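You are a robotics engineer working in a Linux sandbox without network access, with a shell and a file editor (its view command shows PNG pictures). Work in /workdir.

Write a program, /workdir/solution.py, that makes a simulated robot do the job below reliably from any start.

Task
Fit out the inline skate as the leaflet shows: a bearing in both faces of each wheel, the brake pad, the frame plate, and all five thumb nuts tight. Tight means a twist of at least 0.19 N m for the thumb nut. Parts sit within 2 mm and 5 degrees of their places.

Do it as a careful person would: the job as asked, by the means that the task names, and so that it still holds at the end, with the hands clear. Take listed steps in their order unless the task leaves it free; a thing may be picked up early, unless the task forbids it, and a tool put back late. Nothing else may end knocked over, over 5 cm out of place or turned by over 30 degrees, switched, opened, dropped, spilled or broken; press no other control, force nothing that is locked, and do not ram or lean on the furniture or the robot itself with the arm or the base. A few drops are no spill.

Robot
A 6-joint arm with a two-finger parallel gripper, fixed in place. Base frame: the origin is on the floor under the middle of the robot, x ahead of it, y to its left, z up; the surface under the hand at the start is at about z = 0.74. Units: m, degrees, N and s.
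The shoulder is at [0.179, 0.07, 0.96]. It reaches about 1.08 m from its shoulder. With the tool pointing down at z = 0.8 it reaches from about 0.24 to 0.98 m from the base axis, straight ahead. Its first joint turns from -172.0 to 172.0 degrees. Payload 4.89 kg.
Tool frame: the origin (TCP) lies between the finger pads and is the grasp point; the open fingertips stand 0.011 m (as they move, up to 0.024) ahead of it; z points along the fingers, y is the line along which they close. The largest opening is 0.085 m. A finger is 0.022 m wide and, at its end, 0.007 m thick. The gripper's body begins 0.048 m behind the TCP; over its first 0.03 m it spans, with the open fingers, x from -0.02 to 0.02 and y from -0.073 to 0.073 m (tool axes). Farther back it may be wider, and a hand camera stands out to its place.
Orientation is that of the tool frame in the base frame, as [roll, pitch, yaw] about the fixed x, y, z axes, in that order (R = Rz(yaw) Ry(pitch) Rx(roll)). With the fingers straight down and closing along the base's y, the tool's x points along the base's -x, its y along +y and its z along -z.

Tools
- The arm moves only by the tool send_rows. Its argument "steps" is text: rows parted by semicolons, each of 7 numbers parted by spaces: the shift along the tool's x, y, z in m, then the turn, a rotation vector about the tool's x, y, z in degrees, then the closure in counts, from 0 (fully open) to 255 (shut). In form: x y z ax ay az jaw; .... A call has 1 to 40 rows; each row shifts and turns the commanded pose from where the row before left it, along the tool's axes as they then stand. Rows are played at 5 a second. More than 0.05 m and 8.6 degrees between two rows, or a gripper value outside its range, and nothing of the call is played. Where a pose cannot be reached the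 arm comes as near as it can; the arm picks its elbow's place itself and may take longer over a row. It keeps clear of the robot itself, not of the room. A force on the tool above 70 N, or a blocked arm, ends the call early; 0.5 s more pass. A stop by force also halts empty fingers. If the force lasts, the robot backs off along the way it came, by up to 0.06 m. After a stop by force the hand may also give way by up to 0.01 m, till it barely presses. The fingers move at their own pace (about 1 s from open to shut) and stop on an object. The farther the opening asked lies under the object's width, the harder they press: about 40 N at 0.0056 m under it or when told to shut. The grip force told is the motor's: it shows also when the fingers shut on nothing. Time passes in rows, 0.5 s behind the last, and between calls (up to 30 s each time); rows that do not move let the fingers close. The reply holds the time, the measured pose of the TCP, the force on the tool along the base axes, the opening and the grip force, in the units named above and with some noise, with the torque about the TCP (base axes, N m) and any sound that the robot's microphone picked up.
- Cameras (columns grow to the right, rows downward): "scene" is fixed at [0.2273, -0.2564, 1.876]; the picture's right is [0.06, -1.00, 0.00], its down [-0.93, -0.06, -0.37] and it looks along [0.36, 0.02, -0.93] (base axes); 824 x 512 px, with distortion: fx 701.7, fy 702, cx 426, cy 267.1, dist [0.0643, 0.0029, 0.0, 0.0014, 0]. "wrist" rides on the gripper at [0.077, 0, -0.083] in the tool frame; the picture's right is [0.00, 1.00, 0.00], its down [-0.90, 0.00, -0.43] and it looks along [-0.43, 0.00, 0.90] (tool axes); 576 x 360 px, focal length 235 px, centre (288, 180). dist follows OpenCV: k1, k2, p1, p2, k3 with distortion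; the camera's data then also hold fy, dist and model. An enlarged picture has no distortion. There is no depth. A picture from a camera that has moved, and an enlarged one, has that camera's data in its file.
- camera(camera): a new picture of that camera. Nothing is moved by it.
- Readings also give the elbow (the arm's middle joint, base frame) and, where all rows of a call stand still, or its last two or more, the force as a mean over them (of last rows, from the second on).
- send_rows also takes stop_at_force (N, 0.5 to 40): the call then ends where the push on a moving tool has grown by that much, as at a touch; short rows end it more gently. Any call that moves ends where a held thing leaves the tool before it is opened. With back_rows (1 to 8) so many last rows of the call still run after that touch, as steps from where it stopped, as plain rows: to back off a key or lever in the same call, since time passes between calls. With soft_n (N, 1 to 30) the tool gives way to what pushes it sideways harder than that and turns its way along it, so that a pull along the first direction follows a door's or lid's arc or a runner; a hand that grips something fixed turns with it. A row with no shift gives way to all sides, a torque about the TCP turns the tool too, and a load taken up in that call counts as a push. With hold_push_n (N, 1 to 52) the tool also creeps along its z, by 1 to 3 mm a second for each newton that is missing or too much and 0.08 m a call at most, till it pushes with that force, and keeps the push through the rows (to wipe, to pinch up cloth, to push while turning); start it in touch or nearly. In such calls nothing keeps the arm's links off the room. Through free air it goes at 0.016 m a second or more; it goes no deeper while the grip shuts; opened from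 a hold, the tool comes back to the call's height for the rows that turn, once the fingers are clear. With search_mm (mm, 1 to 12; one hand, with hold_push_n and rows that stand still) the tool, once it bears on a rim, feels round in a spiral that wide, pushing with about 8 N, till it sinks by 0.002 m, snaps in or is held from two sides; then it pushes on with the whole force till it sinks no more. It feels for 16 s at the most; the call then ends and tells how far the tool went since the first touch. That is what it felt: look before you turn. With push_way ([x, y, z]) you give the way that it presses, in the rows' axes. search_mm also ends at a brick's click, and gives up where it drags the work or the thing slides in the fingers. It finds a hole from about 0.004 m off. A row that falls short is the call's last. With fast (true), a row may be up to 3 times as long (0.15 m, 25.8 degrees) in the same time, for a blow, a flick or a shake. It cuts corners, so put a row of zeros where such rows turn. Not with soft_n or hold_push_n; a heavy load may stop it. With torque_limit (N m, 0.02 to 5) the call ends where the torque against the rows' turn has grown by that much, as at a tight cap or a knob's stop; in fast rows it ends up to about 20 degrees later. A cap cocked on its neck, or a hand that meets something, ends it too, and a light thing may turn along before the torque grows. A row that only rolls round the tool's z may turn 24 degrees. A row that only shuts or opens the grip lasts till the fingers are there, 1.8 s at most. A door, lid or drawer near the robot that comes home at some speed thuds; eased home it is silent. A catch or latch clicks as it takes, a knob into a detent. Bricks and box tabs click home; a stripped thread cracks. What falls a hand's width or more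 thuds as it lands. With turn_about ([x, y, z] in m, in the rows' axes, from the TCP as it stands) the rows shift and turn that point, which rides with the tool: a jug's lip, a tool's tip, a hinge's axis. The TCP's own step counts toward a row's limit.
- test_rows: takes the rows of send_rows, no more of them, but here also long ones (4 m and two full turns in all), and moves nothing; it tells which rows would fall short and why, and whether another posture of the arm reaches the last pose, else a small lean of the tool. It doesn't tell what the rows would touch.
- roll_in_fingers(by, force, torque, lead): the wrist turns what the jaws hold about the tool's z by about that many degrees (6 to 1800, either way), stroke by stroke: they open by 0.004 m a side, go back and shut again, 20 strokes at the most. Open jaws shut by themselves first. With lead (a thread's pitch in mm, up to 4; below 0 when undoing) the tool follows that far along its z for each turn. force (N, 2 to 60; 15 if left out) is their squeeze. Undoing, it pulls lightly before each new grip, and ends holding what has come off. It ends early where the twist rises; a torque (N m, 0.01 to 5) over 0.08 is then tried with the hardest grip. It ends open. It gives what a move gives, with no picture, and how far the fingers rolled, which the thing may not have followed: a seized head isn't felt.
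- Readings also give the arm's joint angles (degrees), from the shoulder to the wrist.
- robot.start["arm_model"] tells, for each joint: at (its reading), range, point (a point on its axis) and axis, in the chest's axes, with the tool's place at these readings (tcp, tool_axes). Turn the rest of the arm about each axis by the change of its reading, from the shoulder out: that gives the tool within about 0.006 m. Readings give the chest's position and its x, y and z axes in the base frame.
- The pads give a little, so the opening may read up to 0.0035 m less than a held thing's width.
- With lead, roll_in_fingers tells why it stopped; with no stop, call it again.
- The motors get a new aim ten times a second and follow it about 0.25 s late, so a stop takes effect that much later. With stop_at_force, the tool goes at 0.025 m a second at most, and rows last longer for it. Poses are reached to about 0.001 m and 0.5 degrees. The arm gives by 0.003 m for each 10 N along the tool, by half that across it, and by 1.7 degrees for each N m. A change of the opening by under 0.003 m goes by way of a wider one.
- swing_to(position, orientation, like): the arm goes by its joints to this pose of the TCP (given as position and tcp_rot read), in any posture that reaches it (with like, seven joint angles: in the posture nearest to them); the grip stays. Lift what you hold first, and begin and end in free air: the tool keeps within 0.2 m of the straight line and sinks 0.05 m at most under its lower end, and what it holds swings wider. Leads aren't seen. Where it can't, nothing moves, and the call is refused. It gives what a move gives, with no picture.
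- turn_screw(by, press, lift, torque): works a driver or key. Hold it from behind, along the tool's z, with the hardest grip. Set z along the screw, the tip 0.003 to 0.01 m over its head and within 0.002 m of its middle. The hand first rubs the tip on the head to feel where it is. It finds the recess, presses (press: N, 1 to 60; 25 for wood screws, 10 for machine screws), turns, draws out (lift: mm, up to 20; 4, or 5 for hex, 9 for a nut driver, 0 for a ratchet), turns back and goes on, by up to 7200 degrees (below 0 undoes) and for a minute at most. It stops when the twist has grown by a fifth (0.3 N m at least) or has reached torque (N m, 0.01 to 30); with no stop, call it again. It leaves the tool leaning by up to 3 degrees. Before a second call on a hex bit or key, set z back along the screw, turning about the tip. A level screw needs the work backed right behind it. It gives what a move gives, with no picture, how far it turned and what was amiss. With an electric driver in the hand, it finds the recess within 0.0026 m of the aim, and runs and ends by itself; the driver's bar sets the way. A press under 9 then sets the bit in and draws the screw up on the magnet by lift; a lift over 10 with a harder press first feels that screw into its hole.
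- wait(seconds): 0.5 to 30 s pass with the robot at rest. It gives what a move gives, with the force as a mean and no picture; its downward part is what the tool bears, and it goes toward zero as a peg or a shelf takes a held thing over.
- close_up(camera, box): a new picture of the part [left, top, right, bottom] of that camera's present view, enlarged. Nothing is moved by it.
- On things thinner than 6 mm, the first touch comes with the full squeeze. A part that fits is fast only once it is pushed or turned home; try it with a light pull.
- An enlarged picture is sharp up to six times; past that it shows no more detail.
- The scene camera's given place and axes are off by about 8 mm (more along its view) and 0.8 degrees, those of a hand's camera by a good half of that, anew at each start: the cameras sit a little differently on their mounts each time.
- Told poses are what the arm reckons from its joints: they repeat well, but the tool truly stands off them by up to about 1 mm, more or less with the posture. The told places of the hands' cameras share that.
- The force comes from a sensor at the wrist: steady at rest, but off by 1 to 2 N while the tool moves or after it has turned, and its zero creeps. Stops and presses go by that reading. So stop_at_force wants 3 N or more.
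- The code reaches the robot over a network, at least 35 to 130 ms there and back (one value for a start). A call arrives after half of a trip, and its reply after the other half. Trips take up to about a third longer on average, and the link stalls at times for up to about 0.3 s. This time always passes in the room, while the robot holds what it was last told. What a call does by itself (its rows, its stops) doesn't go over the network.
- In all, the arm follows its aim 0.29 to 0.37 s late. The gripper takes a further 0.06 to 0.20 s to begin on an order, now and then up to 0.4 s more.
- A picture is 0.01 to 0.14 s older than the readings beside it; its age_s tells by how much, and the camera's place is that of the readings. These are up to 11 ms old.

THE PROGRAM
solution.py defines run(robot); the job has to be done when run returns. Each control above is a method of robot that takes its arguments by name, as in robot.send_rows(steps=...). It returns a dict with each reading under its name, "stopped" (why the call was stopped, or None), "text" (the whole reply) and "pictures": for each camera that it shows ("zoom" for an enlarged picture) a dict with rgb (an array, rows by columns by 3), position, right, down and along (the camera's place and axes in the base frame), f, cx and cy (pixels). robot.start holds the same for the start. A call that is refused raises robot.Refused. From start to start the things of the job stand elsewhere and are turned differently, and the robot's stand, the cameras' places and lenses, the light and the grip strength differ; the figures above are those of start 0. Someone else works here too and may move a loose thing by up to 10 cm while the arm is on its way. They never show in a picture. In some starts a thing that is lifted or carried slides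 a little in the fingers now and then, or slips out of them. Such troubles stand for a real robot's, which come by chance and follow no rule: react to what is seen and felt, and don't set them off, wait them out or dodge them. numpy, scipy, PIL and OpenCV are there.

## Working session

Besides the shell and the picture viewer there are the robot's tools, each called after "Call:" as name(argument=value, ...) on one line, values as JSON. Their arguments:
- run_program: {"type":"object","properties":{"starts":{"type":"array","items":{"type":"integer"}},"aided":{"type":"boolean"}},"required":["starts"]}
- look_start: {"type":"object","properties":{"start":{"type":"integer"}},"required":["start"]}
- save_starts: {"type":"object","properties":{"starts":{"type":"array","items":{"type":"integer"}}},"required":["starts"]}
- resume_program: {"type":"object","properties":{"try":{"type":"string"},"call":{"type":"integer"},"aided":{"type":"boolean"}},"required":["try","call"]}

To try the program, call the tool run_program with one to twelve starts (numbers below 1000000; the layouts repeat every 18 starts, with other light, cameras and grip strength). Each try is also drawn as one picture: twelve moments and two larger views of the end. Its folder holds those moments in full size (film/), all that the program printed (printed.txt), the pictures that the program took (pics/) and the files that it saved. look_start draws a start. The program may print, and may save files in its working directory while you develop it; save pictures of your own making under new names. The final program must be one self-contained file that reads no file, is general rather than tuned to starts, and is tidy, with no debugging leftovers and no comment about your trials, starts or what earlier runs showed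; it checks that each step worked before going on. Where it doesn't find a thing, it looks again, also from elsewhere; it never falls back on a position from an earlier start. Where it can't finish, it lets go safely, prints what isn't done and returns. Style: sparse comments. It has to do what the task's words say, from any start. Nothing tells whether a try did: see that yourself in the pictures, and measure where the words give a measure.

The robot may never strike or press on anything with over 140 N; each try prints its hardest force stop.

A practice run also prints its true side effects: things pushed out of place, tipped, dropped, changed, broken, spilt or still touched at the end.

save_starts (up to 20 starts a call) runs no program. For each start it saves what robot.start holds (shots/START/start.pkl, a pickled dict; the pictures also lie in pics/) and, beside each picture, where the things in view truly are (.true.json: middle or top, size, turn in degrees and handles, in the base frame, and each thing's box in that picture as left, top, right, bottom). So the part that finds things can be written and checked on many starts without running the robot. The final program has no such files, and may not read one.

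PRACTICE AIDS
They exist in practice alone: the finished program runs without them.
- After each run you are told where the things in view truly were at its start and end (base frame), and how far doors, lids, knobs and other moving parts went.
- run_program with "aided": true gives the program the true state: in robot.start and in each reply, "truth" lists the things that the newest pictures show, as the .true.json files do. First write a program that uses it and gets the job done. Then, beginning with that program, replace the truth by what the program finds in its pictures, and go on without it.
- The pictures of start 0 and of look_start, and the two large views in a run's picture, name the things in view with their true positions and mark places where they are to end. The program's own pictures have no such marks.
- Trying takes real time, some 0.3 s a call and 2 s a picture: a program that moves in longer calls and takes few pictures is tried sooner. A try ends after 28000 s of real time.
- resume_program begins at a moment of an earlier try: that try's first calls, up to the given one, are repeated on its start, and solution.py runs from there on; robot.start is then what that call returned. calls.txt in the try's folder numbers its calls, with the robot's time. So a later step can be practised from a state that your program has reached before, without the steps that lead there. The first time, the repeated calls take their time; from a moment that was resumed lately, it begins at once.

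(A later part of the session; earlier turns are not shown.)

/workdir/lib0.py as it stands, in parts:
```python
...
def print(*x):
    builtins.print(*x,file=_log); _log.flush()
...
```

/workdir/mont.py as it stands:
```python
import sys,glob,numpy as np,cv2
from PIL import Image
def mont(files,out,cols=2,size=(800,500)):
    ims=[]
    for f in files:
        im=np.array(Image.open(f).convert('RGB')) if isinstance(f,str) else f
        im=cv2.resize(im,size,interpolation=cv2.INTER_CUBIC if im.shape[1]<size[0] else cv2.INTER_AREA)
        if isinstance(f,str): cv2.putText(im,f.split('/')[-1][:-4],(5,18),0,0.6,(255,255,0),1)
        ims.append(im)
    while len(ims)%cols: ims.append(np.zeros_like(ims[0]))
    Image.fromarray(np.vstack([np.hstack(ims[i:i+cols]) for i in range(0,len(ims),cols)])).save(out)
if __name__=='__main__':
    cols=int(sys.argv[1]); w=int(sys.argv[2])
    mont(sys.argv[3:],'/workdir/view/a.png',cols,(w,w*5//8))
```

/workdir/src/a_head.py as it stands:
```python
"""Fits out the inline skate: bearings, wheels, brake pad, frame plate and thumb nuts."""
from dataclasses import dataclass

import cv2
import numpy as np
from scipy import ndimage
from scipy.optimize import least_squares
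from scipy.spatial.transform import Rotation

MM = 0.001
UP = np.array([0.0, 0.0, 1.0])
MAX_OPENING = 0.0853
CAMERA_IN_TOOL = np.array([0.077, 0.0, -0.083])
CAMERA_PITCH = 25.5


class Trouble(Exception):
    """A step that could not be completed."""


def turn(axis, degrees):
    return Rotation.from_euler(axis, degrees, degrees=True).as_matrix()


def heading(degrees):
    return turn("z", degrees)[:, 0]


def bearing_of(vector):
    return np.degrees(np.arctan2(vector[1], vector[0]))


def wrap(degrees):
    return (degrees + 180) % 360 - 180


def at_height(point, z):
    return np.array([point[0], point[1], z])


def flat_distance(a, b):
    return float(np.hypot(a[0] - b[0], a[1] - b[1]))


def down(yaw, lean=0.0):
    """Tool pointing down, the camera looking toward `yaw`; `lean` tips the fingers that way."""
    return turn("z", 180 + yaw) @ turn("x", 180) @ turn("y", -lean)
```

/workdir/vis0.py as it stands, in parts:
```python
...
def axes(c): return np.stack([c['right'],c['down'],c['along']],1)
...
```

View /workdir/view/a.png

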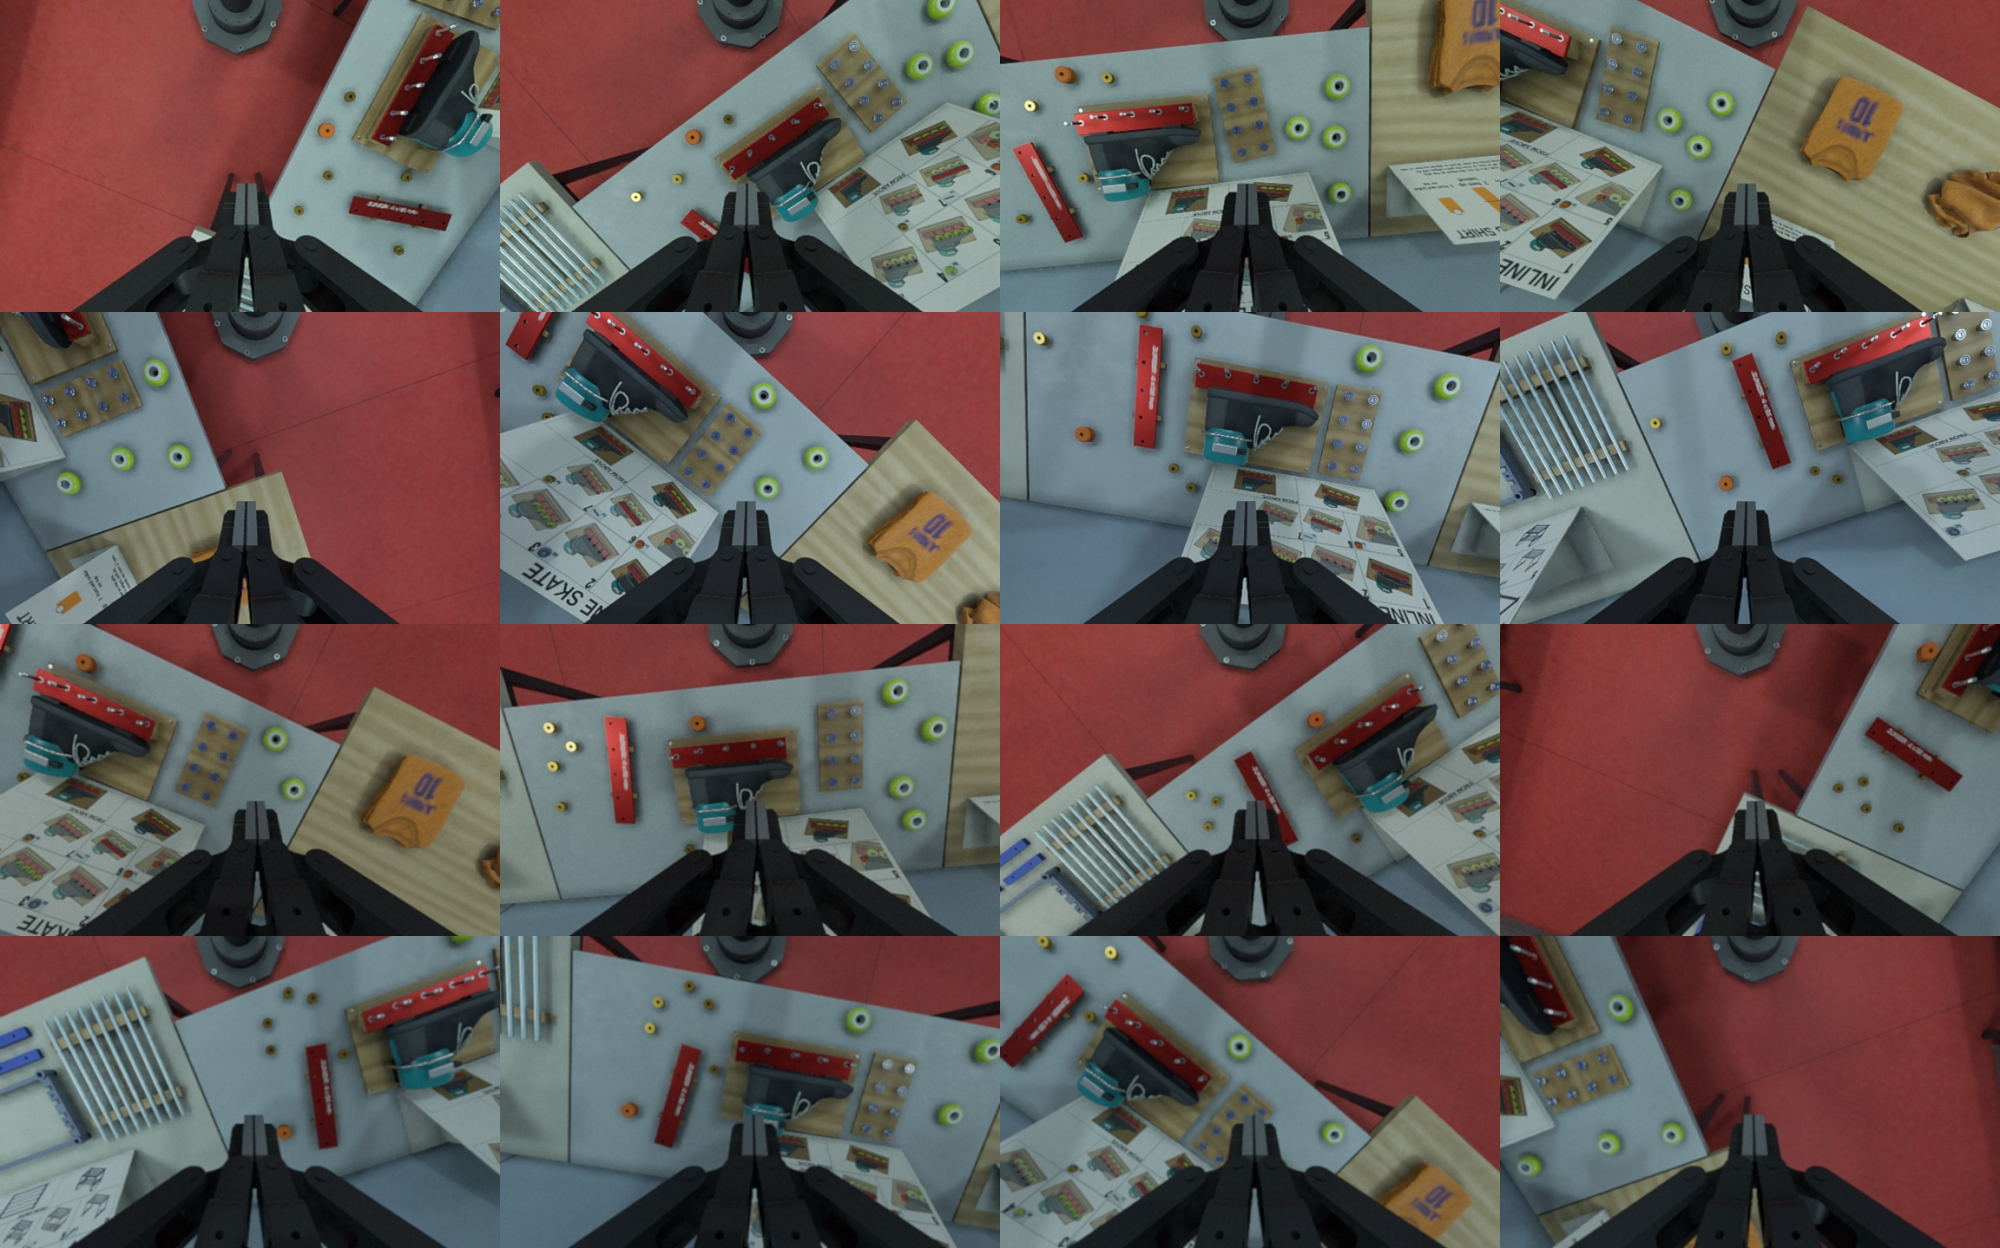

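```bash
cd /workdir; cat > src/b_view.py <<'E'
class View:
    """A wrist picture with its camera. `mount` corrects the told place and axes."""

    def __init__(self, picture, mount=np.zeros(6)):
        self.picture = picture
        self.rgb = np.asarray(picture["rgb"], np.float32)
        u, _, v = np.linalg.svd(np.stack([picture[k] for k in ("right", "down", "along")], 1))
        self.told_axes = u @ v
        self.f = picture["f"]
        self.middle = np.array([picture["cx"], picture["cy"]])
        self.set_mount(mount)

    def set_mount(self, mount):
        self.origin = np.array(self.picture["position"]) + self.told_axes @ mount[:3]
        self.axes = self.told_axes @ Rotation.from_rotvec(mount[3:]).as_matrix()

    def project(self, points):
        d = (np.asarray(points) - self.origin) @ self.axes
        return self.middle + self.f * d[..., :2] / np.maximum(d[..., 2:], 1e-6)

    def ray(self, pixels):
        xy = (np.asarray(pixels, float) - self.middle) / self.f
        return np.concatenate([xy, np.ones_like(xy[..., :1])], -1) @ self.axes.T

    def on_plane(self, pixels, z):
        ray = self.ray(pixels)
        return self.origin + ray * (z - self.origin[2]) / ray[..., 2:]

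    def sample(self, points, image=None):
        """Values at a 2-D array of points, NaN outside the picture."""
        pixels = self.project(points).astype(np.float32)
        return cv2.remap(self.rgb if image is None else image, pixels, None, cv2.INTER_LINEAR,
                         borderMode=cv2.BORDER_CONSTANT, borderValue=(np.nan,) * 4)


def grid(centre, half, step, yaw=0.0):
    """Level square grid of points."""
    ticks = np.arange(-half, half + step / 2, step)
    return centre + ticks[:, None, None] * heading(yaw) + ticks[None, :, None] * heading(yaw + 90)


E
cat > t6.py <<'E'
import pickle,glob,sys,numpy as np
exec(open('src/a_head.py').read()); exec(open('src/b_view.py').read())
from mont import mont
def load(s): return [View(c) for c in pickle.load(open(glob.glob(f'runs/01[45]_start{s}/survey.pkl')[0],'rb'))]
if __name__=='__main__':
  ims=[]
  for s in range(18):
    V=load(s)
    G=grid(np.array([.62,-.18,.75]),.66,.002)[::-1,::-1]
    st=[]
    for v in V:
        im=v.rgb.copy()
        m=np.zeros(im.shape[:2],np.uint8); cv2.fillPoly(m,[np.array([[258,196],[318,196],[335,262],[400,268],[540,360],[36,360],[176,268],[241,262]])],1)
        im[m>0]=np.nan
        st.append(v.sample(G,im))
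    st=np.array(st)
    d=np.array([np.hypot(*(G-v.origin)[...,:2].transpose(2,0,1)) for v in V])+1e3*np.isnan(st[...,0])
    o=np.take_along_axis(st,d.argmin(0)[None,...,None],0)[0]
    ims.append(np.nan_to_num(o).astype(np.uint8))
  mont(ims[:9],'view/a.png',3,(660,660)); mont(ims[9:],'view/b.png',3,(660,660))
E
python3 t6.py
```

```text
(no output)
```

View /workdir/view/a.png

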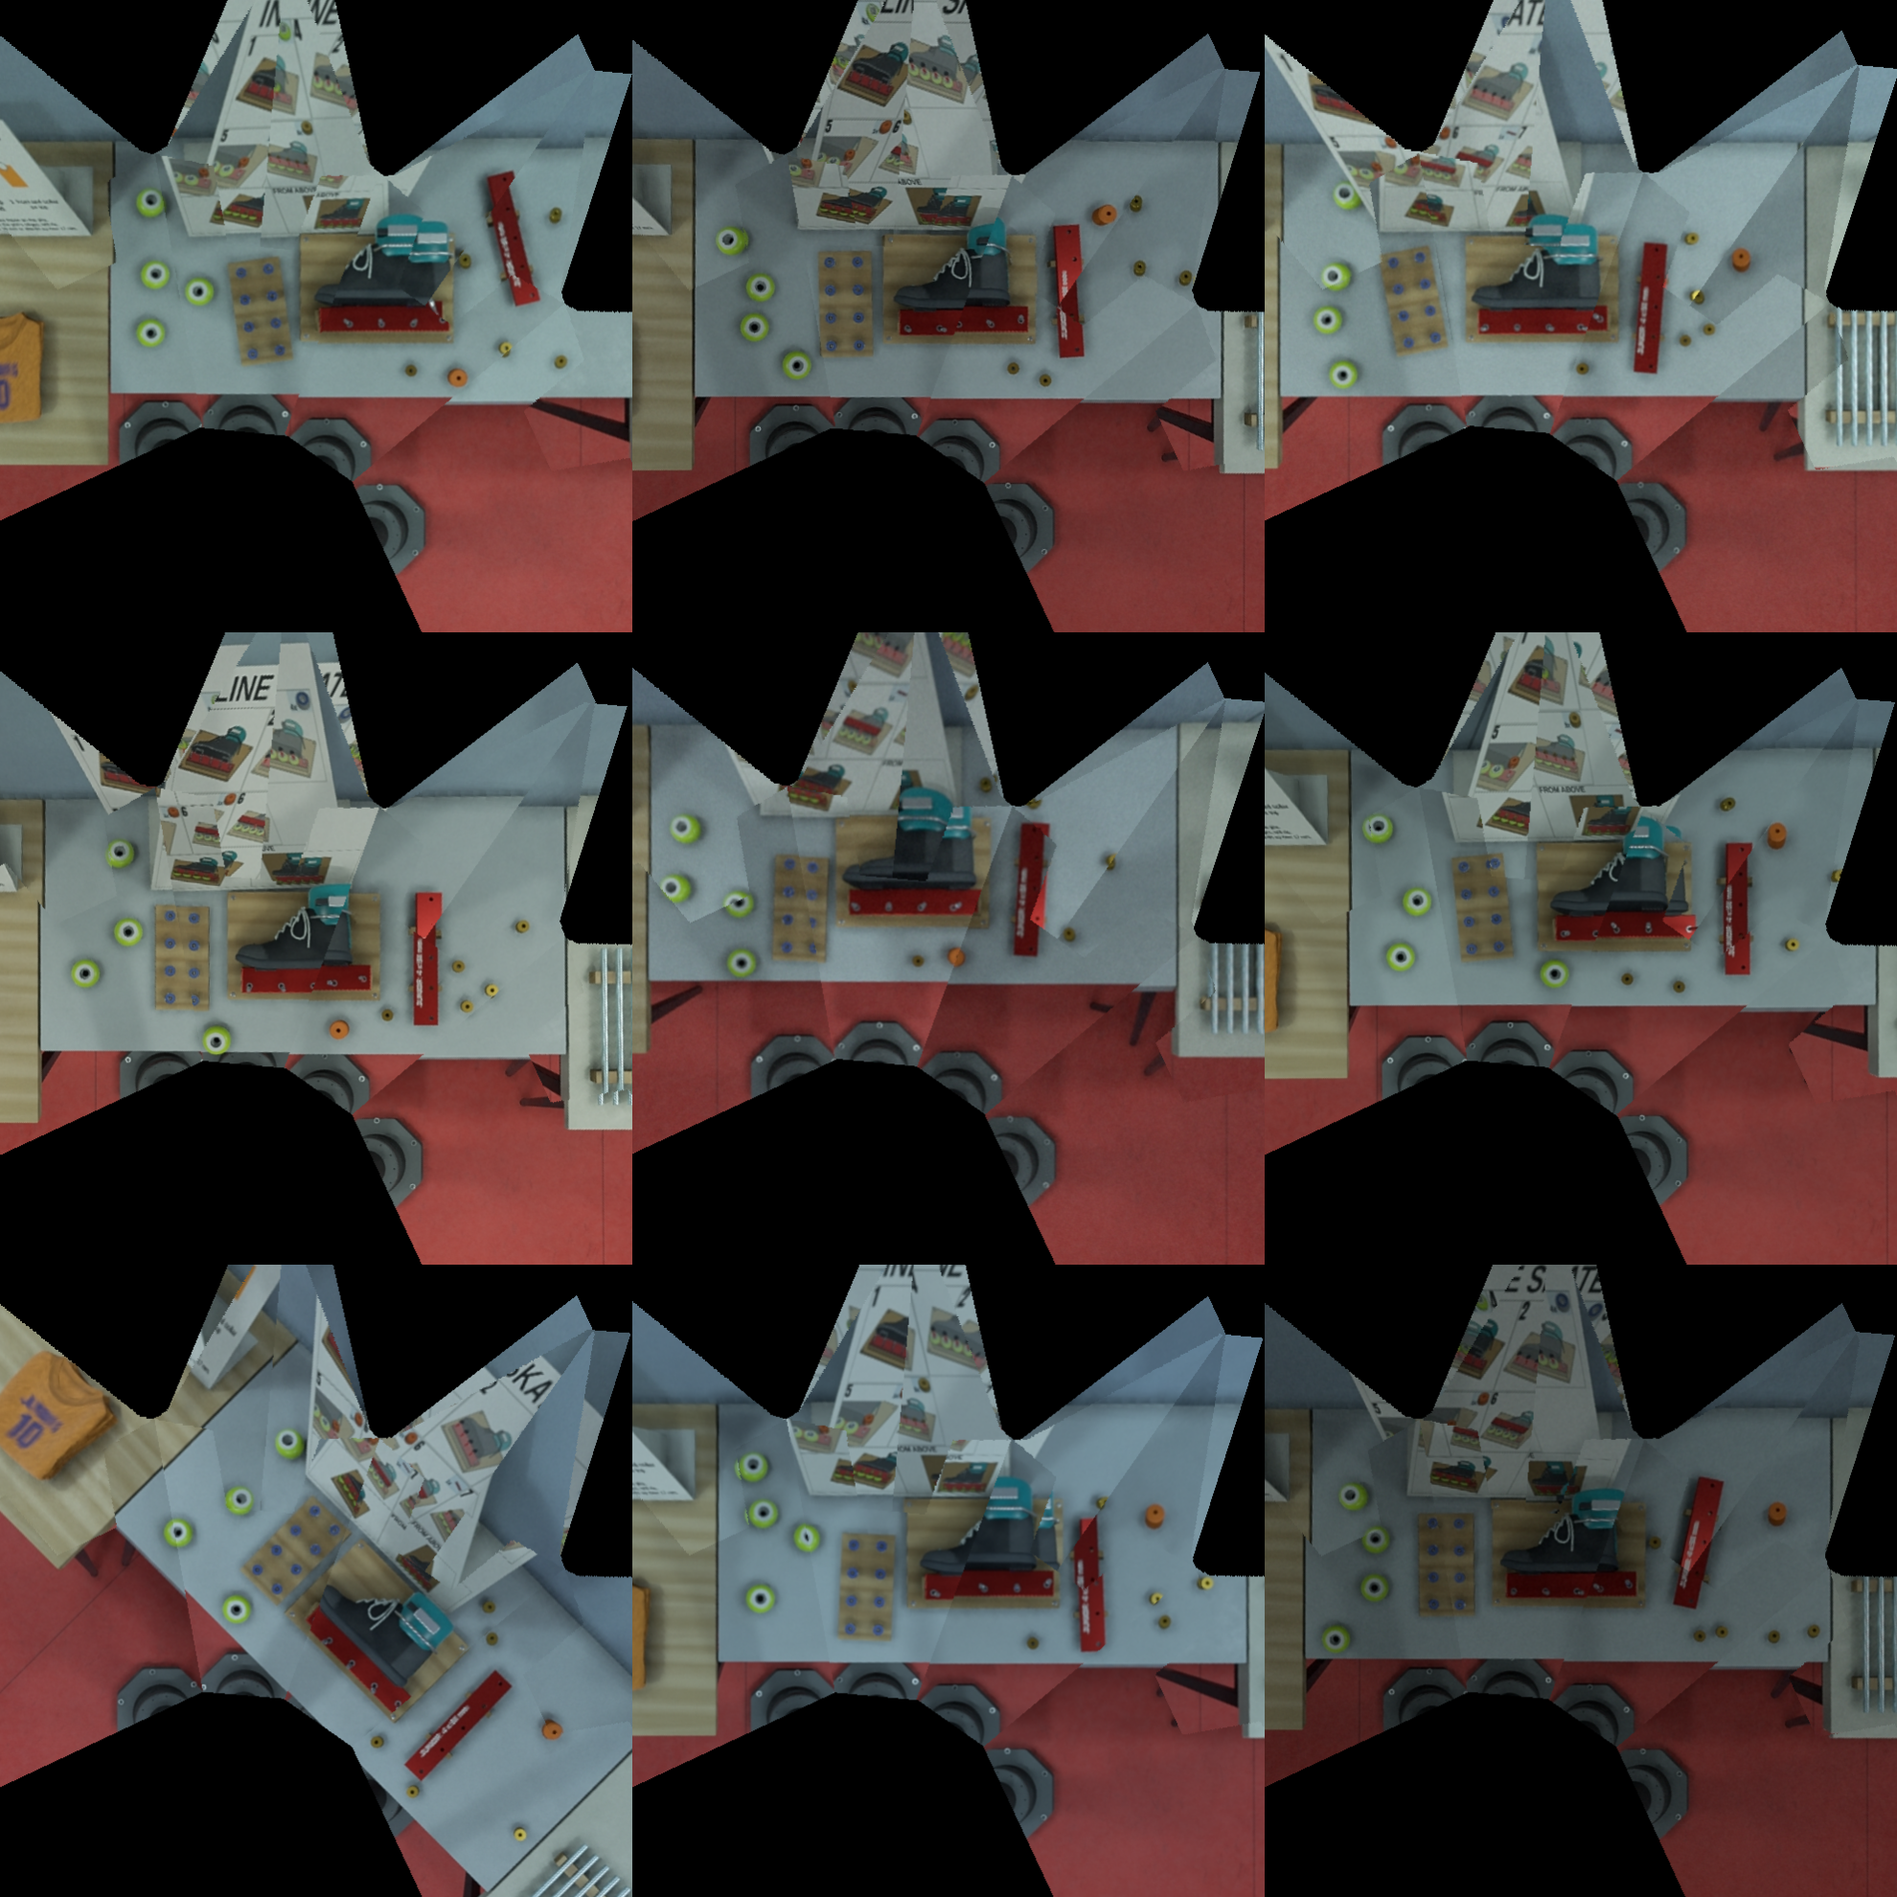

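```bash
cd /workdir; cat > t7.py <<'E'
from t6 import *
def hsv(rgb):
    return np.moveaxis(cv2.cvtColor(np.nan_to_num(rgb)/255,cv2.COLOR_RGB2HSV),-1,0)
def bars(v,z):
    G=grid(at_height(v.on_plane(v.middle,z),z),.6,.002)
    o=v.sample(G); h,s,val=hsv(o)
    red=(abs(wrap(h))<14)&(s>.45)&(val>.1)
    red=ndimage.binary_fill_holes(ndimage.binary_closing(red,iterations=2))
    L,n=ndimage.label(ndimage.binary_opening(red,iterations=3))
    out=[]
    for i in range(1,n+1):
        P=G[L==i][:,:2].astype(np.float32)
        if not 1000<len(P)<6000: continue
        c,(a,b),ang=cv2.minAreaRect(P)
        if a<b: a,b,ang=b,a,ang+90
        c=at_height(c,z)
        t=np.linspace(-.08,.08,9)[:,None,None]*heading(ang)
        side=[]
        for sg in(1,-1):
            q=v.sample(c+t+sg*np.linspace(.04,.07,5)[None,:,None]*heading(ang+90))
            side.append(np.nanmedian(q,(0,1)).round())
        out.append((np.round(c[:2],3),round(a,3),round(b,3),round(ang,1),round(len(P)*4e-6/a/b,2),*side))
    return out
import warnings; warnings.simplefilter('ignore')
for s in range(18):
    for k,v in enumerate(load(s)):
        for b in bars(v,.786):
            if .24<b[1]<.3 and b[2]<.075: print(s,k,*b)
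E
python3 t7.py | awk '{printf "%s\n",$0}' | head -70
```

```text
0 0 [ 0.602 -0.316] 0.264 0.05 90.0 0.84 [105. 101.  69.] [17. 22. 25.]
0 0 [ 0.741 -0.582] 0.251 0.047 14.4 0.75 [118. 143. 144.] [122. 147. 148.]
0 1 [ 0.61  -0.315] 0.266 0.048 90.0 0.98 [112. 134. 134.] [42. 53. 56.]
0 2 [ 0.613 -0.314] 0.274 0.05 90.0 0.95 [122. 145. 143.] [34. 43. 45.]
0 2 [ 0.772 -0.558] 0.255 0.053 13.7 0.96 [112. 133. 134.] [123. 146. 147.]
1 1 [ 0.669 -0.407] 0.257 0.052 3.3 0.96 [81. 90. 80.] [108. 124. 126.]
1 1 [ 0.609 -0.213] 0.274 0.05 90.0 0.97 [ 98. 113. 114.] [25. 31. 33.]
1 2 [ 0.609 -0.209] 0.274 0.05 90.0 1.0 [ 98. 111. 112.] [34. 41. 45.]
1 3 [ 0.653 -0.43 ] 0.261 0.048 3.8 0.97 [74. 78. 71.] [ 95. 110. 113.]
2 0 [ 0.615 -0.339] 0.251 0.049 175.0 0.94 [ 99. 116. 118.] [81. 88. 83.]
2 1 [ 0.63  -0.326] 0.25 0.046 176.1 0.86 [123. 143. 145.] [ 93. 102. 102.]
2 1 [ 0.611 -0.107] 0.268 0.05 90.0 0.98 [119. 138. 139.] [42. 51. 55.]
2 2 [0.437 0.163] 0.272 0.054 90.0 0.74 [nan nan nan] [136. 156. 158.]
2 2 [ 0.636 -0.307] 0.251 0.051 174.9 0.95 [140. 161. 163.] [103. 113. 112.]
2 2 [ 0.611 -0.106] 0.266 0.05 90.0 0.94 [131. 152. 154.] [38. 47. 49.]
2 3 [ 0.611 -0.106] 0.272 0.05 90.0 0.99 [124. 145. 145.] [41. 50. 51.]
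3 0 [ 0.576 -0.414] 0.25 0.046 180.0 1.0 [125. 141. 139.] [119. 134. 131.]
3 1 [ 0.593 -0.403] 0.254 0.046 0.0 0.91 [120. 136. 133.] [125. 141. 137.]
3 1 [ 0.559 -0.162] 0.268 0.05 90.0 0.98 [124. 138. 132.] [45. 54. 56.]
3 2 [ 0.6   -0.391] 0.256 0.052 180.0 0.98 [138. 152. 149.] [121. 136. 134.]
3 2 [ 0.56  -0.162] 0.27 0.048 90.0 0.91 [127. 141. 137.] [32. 39. 40.]
3 3 [ 0.564 -0.164] 0.276 0.052 90.0 0.87 [129. 140. 137.] [39. 43. 44.]
4 0 [ 0.715 -0.117] 0.276 0.052 90.0 1.0 [94. 95. 93.] [36. 44. 46.]
4 1 [ 0.735 -0.335] 0.257 0.051 176.4 0.96 [126. 144. 149.] [104. 118. 122.]
4 1 [ 0.712 -0.115] 0.272 0.052 90.0 0.96 [106. 112. 114.] [38. 46. 51.]
4 2 [ 0.728 -0.348] 0.255 0.046 176.8 0.77 [ 95. 110. 114.] [78. 91. 93.]
4 2 [ 0.709 -0.111] 0.272 0.052 90.0 0.95 [78. 73. 60.] [28. 32. 37.]
4 3 [ 0.712 -0.358] 0.256 0.047 176.5 0.79 [ 98. 112. 116.] [ 88.  99. 102.]
5 1 [ 0.698 -0.479] 0.254 0.052 180.0 0.99 [114. 133. 134.] [ 98. 116. 116.]
5 1 [ 0.662 -0.26 ] 0.274 0.05 90.0 0.98 [ 99. 115. 114.] [33. 42. 42.]
5 2 [ 0.661 -0.257] 0.27 0.05 90.0 0.99 [90. 99. 95.] [33. 41. 44.]
5 3 [ 0.678 -0.504] 0.256 0.048 180.0 0.94 [ 98. 117. 118.] [ 88. 103. 104.]
5 3 [ 0.66  -0.256] 0.272 0.052 90.0 0.9 [72. 66. 45.] [13. 16. 19.]
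6 1 [ 0.467 -0.263] 0.269 0.049 45.0 0.97 [113. 132. 141.] [36. 45. 50.]
6 2 [ 0.332 -0.467] 0.254 0.049 136.1 0.99 [119. 141. 150.] [109. 130. 138.]
6 2 [ 0.464 -0.266] 0.27 0.048 45.0 0.81 [110. 130. 138.] [30. 38. 43.]
6 3 [ 0.316 -0.481] 0.252 0.045 135.8 0.99 [119. 143. 152.] [111. 133. 141.]
6 3 [ 0.461 -0.269] 0.272 0.049 45.0 0.9 [114. 134. 143.] [33. 41. 48.]
7 0 [ 0.596 -0.474] 0.258 0.047 2.3 0.77 [87. 96. 97.] [106. 131. 141.]
7 0 [ 0.613 -0.252] 0.276 0.052 90.0 0.79 [84. 80. 58.] [11. 15. 20.]
7 1 [ 0.608 -0.258] 0.274 0.05 90.0 0.94 [ 96. 117. 126.] [30. 39. 45.]
7 2 [ 0.612 -0.456] 0.258 0.051 2.0 0.98 [108. 105. 104.] [122. 150. 160.]
7 2 [ 0.61  -0.264] 0.276 0.05 90.0 1.0 [119. 144. 155.] [31. 40. 46.]
8 0 [ 0.613 -0.156] 0.274 0.05 90.0 0.97 [66. 74. 76.] [16. 19. 21.]
8 1 [0.44  0.148] 0.253 0.061 88.8 0.76 [nan nan nan] [77. 89. 90.]
8 1 [ 0.695 -0.398] 0.252 0.052 167.5 0.94 [79. 92. 94.] [70. 81. 83.]
8 1 [ 0.611 -0.16 ] 0.266 0.048 90.0 0.98 [73. 84. 85.] [15. 19. 21.]
8 2 [ 0.608 -0.166] 0.264 0.048 90.0 0.98 [69. 76. 78.] [21. 26. 29.]
8 3 [ 0.666 -0.432] 0.249 0.049 167.5 0.92 [71. 84. 85.] [67. 78. 79.]
9 0 [ 0.658 -0.103] 0.27 0.052 90.0 0.96 [95. 94. 84.] [35. 42. 45.]
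9 1 [ 0.681 -0.361] 0.251 0.051 173.5 0.96 [116. 135. 137.] [101. 117. 119.]
9 1 [ 0.657 -0.104] 0.266 0.048 90.0 0.97 [94. 95. 97.] [33. 39. 41.]
9 2 [ 0.655 -0.105] 0.268 0.052 90.0 0.94 [96. 94. 80.] [34. 42. 46.]
9 3 [ 0.658 -0.391] 0.251 0.049 174.4 0.76 [ 98. 115. 118.] [ 99. 114. 117.]
10 0 [ 0.733 -0.36 ] 0.256 0.047 176.9 0.97 [109. 127. 130.] [ 96. 111. 112.]
10 1 [ 0.744 -0.345] 0.251 0.045 176.8 0.96 [104. 121. 124.] [84. 98. 99.]
10 1 [ 0.712 -0.109] 0.27 0.051 88.9 0.94 [82. 80. 68.] [28. 36. 39.]
10 2 [ 0.747 -0.321] 0.25 0.049 177.0 0.96 [123. 144. 146.] [101. 118. 121.]
10 2 [ 0.71  -0.106] 0.267 0.051 89.1 0.94 [ 99. 110. 111.] [35. 44. 46.]
10 3 [ 0.704 -0.102] 0.27 0.052 90.0 0.94 [ 96. 105. 105.] [36. 45. 48.]
11 1 [ 0.601 -0.321] 0.266 0.051 44.5 0.99 [84. 87. 70.] [29. 37. 42.]
11 2 [ 0.427 -0.498] 0.253 0.049 139.4 0.97 [114. 137. 146.] [101. 122. 128.]
11 2 [ 0.605 -0.325] 0.269 0.049 45.0 0.99 [ 95. 107. 100.] [37. 46. 54.]
11 3 [ 0.417 -0.513] 0.253 0.047 139.4 0.97 [ 98. 119. 126.] [ 92. 110. 117.]
11 3 [ 0.609 -0.329] 0.272 0.051 45.0 1.0 [ 95. 105.  95.] [33. 42. 47.]
12 0 [ 0.717 -0.536] 0.256 0.048 167.8 0.74 [76. 91. 96.] [62. 69. 72.]
12 0 [ 0.661 -0.309] 0.268 0.05 90.0 0.86 [55. 51. 35.] [ 7.  9. 11.]
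12 1 [ 0.66  -0.296] 0.244 0.05 90.0 0.9 [81. 89. 89.] [30. 37. 41.]
12 2 [ 0.736 -0.509] 0.255 0.052 167.2 0.73 [103. 122. 127.] [82. 89. 92.]
12 2 [ 0.66  -0.311] 0.276 0.052 90.0 0.96 [ 95. 112. 117.] [30. 37. 39.]
```

```bash
cd /workdir; grep -l dist shots/*/pics/000_wrist.json | wc -l; cat shots/*/pics/000_wrist.json | grep -o '"f": [0-9.]*' | sort | uniq -c; python3 - <<'E'
import pickle,numpy as np
from scipy.spatial.transform import Rotation as Rot
np.set_printoptions(precision=2,suppress=True,linewidth=200)
import glob
for s in range(0,18,2):
    S=pickle.load(open(glob.glob(f'runs/01[45]_start{s}/survey.pkl')[0],'rb'))
    o=[]
    for c in S:
        R=Rot.from_euler('xyz',c['reply']['tcp_rot'],degrees=True).as_matrix()
        A=np.stack([c['right'],c['down'],c['along']],1)
        a=np.radians(25.5);N=np.array([[0,1,0],[-np.cos(a),0,-np.sin(a)],[-np.sin(a),0,np.cos(a)]]).T
        o.append(np.r_[R.T@(np.array(c['position'])-c['reply']['position'])*1000,np.degrees(Rot.from_matrix(R.T@A@N.T).as_rotvec())])
    print(s,np.mean(o,0),np.std(o,0))
print(S[0]['reply']['text'])
E
python3 mont.py 3 640 runs/005_start14/pics/{027,030,032,034,037,044}_zoom.png
```

```text
0
     18 "f": 234.7
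0 [ 76.71  -0.54 -82.01  -0.04  -0.01   0.14] [0.28 0.19 0.13 0.03 0.02 0.02]
2 [ 76.13   0.13 -82.24   0.05  -0.05   0.02] [0.24 0.41 0.13 0.03 0.04 0.03]
4 [ 77.01  -0.45 -81.95  -0.02  -0.05   0.02] [0.4  0.36 0.17 0.06 0.04 0.01]
6 [ 76.26  -0.41 -82.29  -0.     0.03  -0.02] [0.52 0.07 0.2  0.05 0.   0.09]
8 [ 76.85  -0.25 -82.13   0.04   0.02   0.02] [0.44 0.28 0.09 0.03 0.04 0.03]
10 [ 76.86   0.53 -81.91   0.01   0.02   0.06] [0.22 0.26 0.23 0.03 0.05 0.02]
12 [ 76.99   0.45 -81.84   0.01   0.03  -0.06] [0.22 0.18 0.21 0.03 0.03 0.06]
14 [ 76.99  -0.53 -82.03  -0.05   0.     0.01] [0.28 0.26 0.16 0.04 0.04 0.04]
16 [ 76.63  -0.44 -82.09  -0.03   0.07   0.08] [0.25 0.1  0.09 0.04 0.02 0.03]
time_s: 4.4
position: [0.3271, -0.5739, 1.16]
tcp_rot: [-179.9, -15.1, 114.8]
wrist_force: [0.2, 2.5, 2.1]
mean force: [-0.44, 2.59, 2.69]
moment: [-0.37, -0.06, 0.0]
opening: 0.0
gripper_force: 20.2
joint angles: [-76.1, 28.7, 0.0, 48.6, 62.5, 92.9, -10.6]
elbow: [0.1161, -0.1961, 1.333]
joints allow a turn about the tool's z of: [180.0, -160.0]
chest position: [-0.0001, 0.0, 0.9602]
chest axes: [[1.0, 0.0, 0.0], [0.0, 1.0, 0.0], [0.0, 0.0, 1.0]]
```

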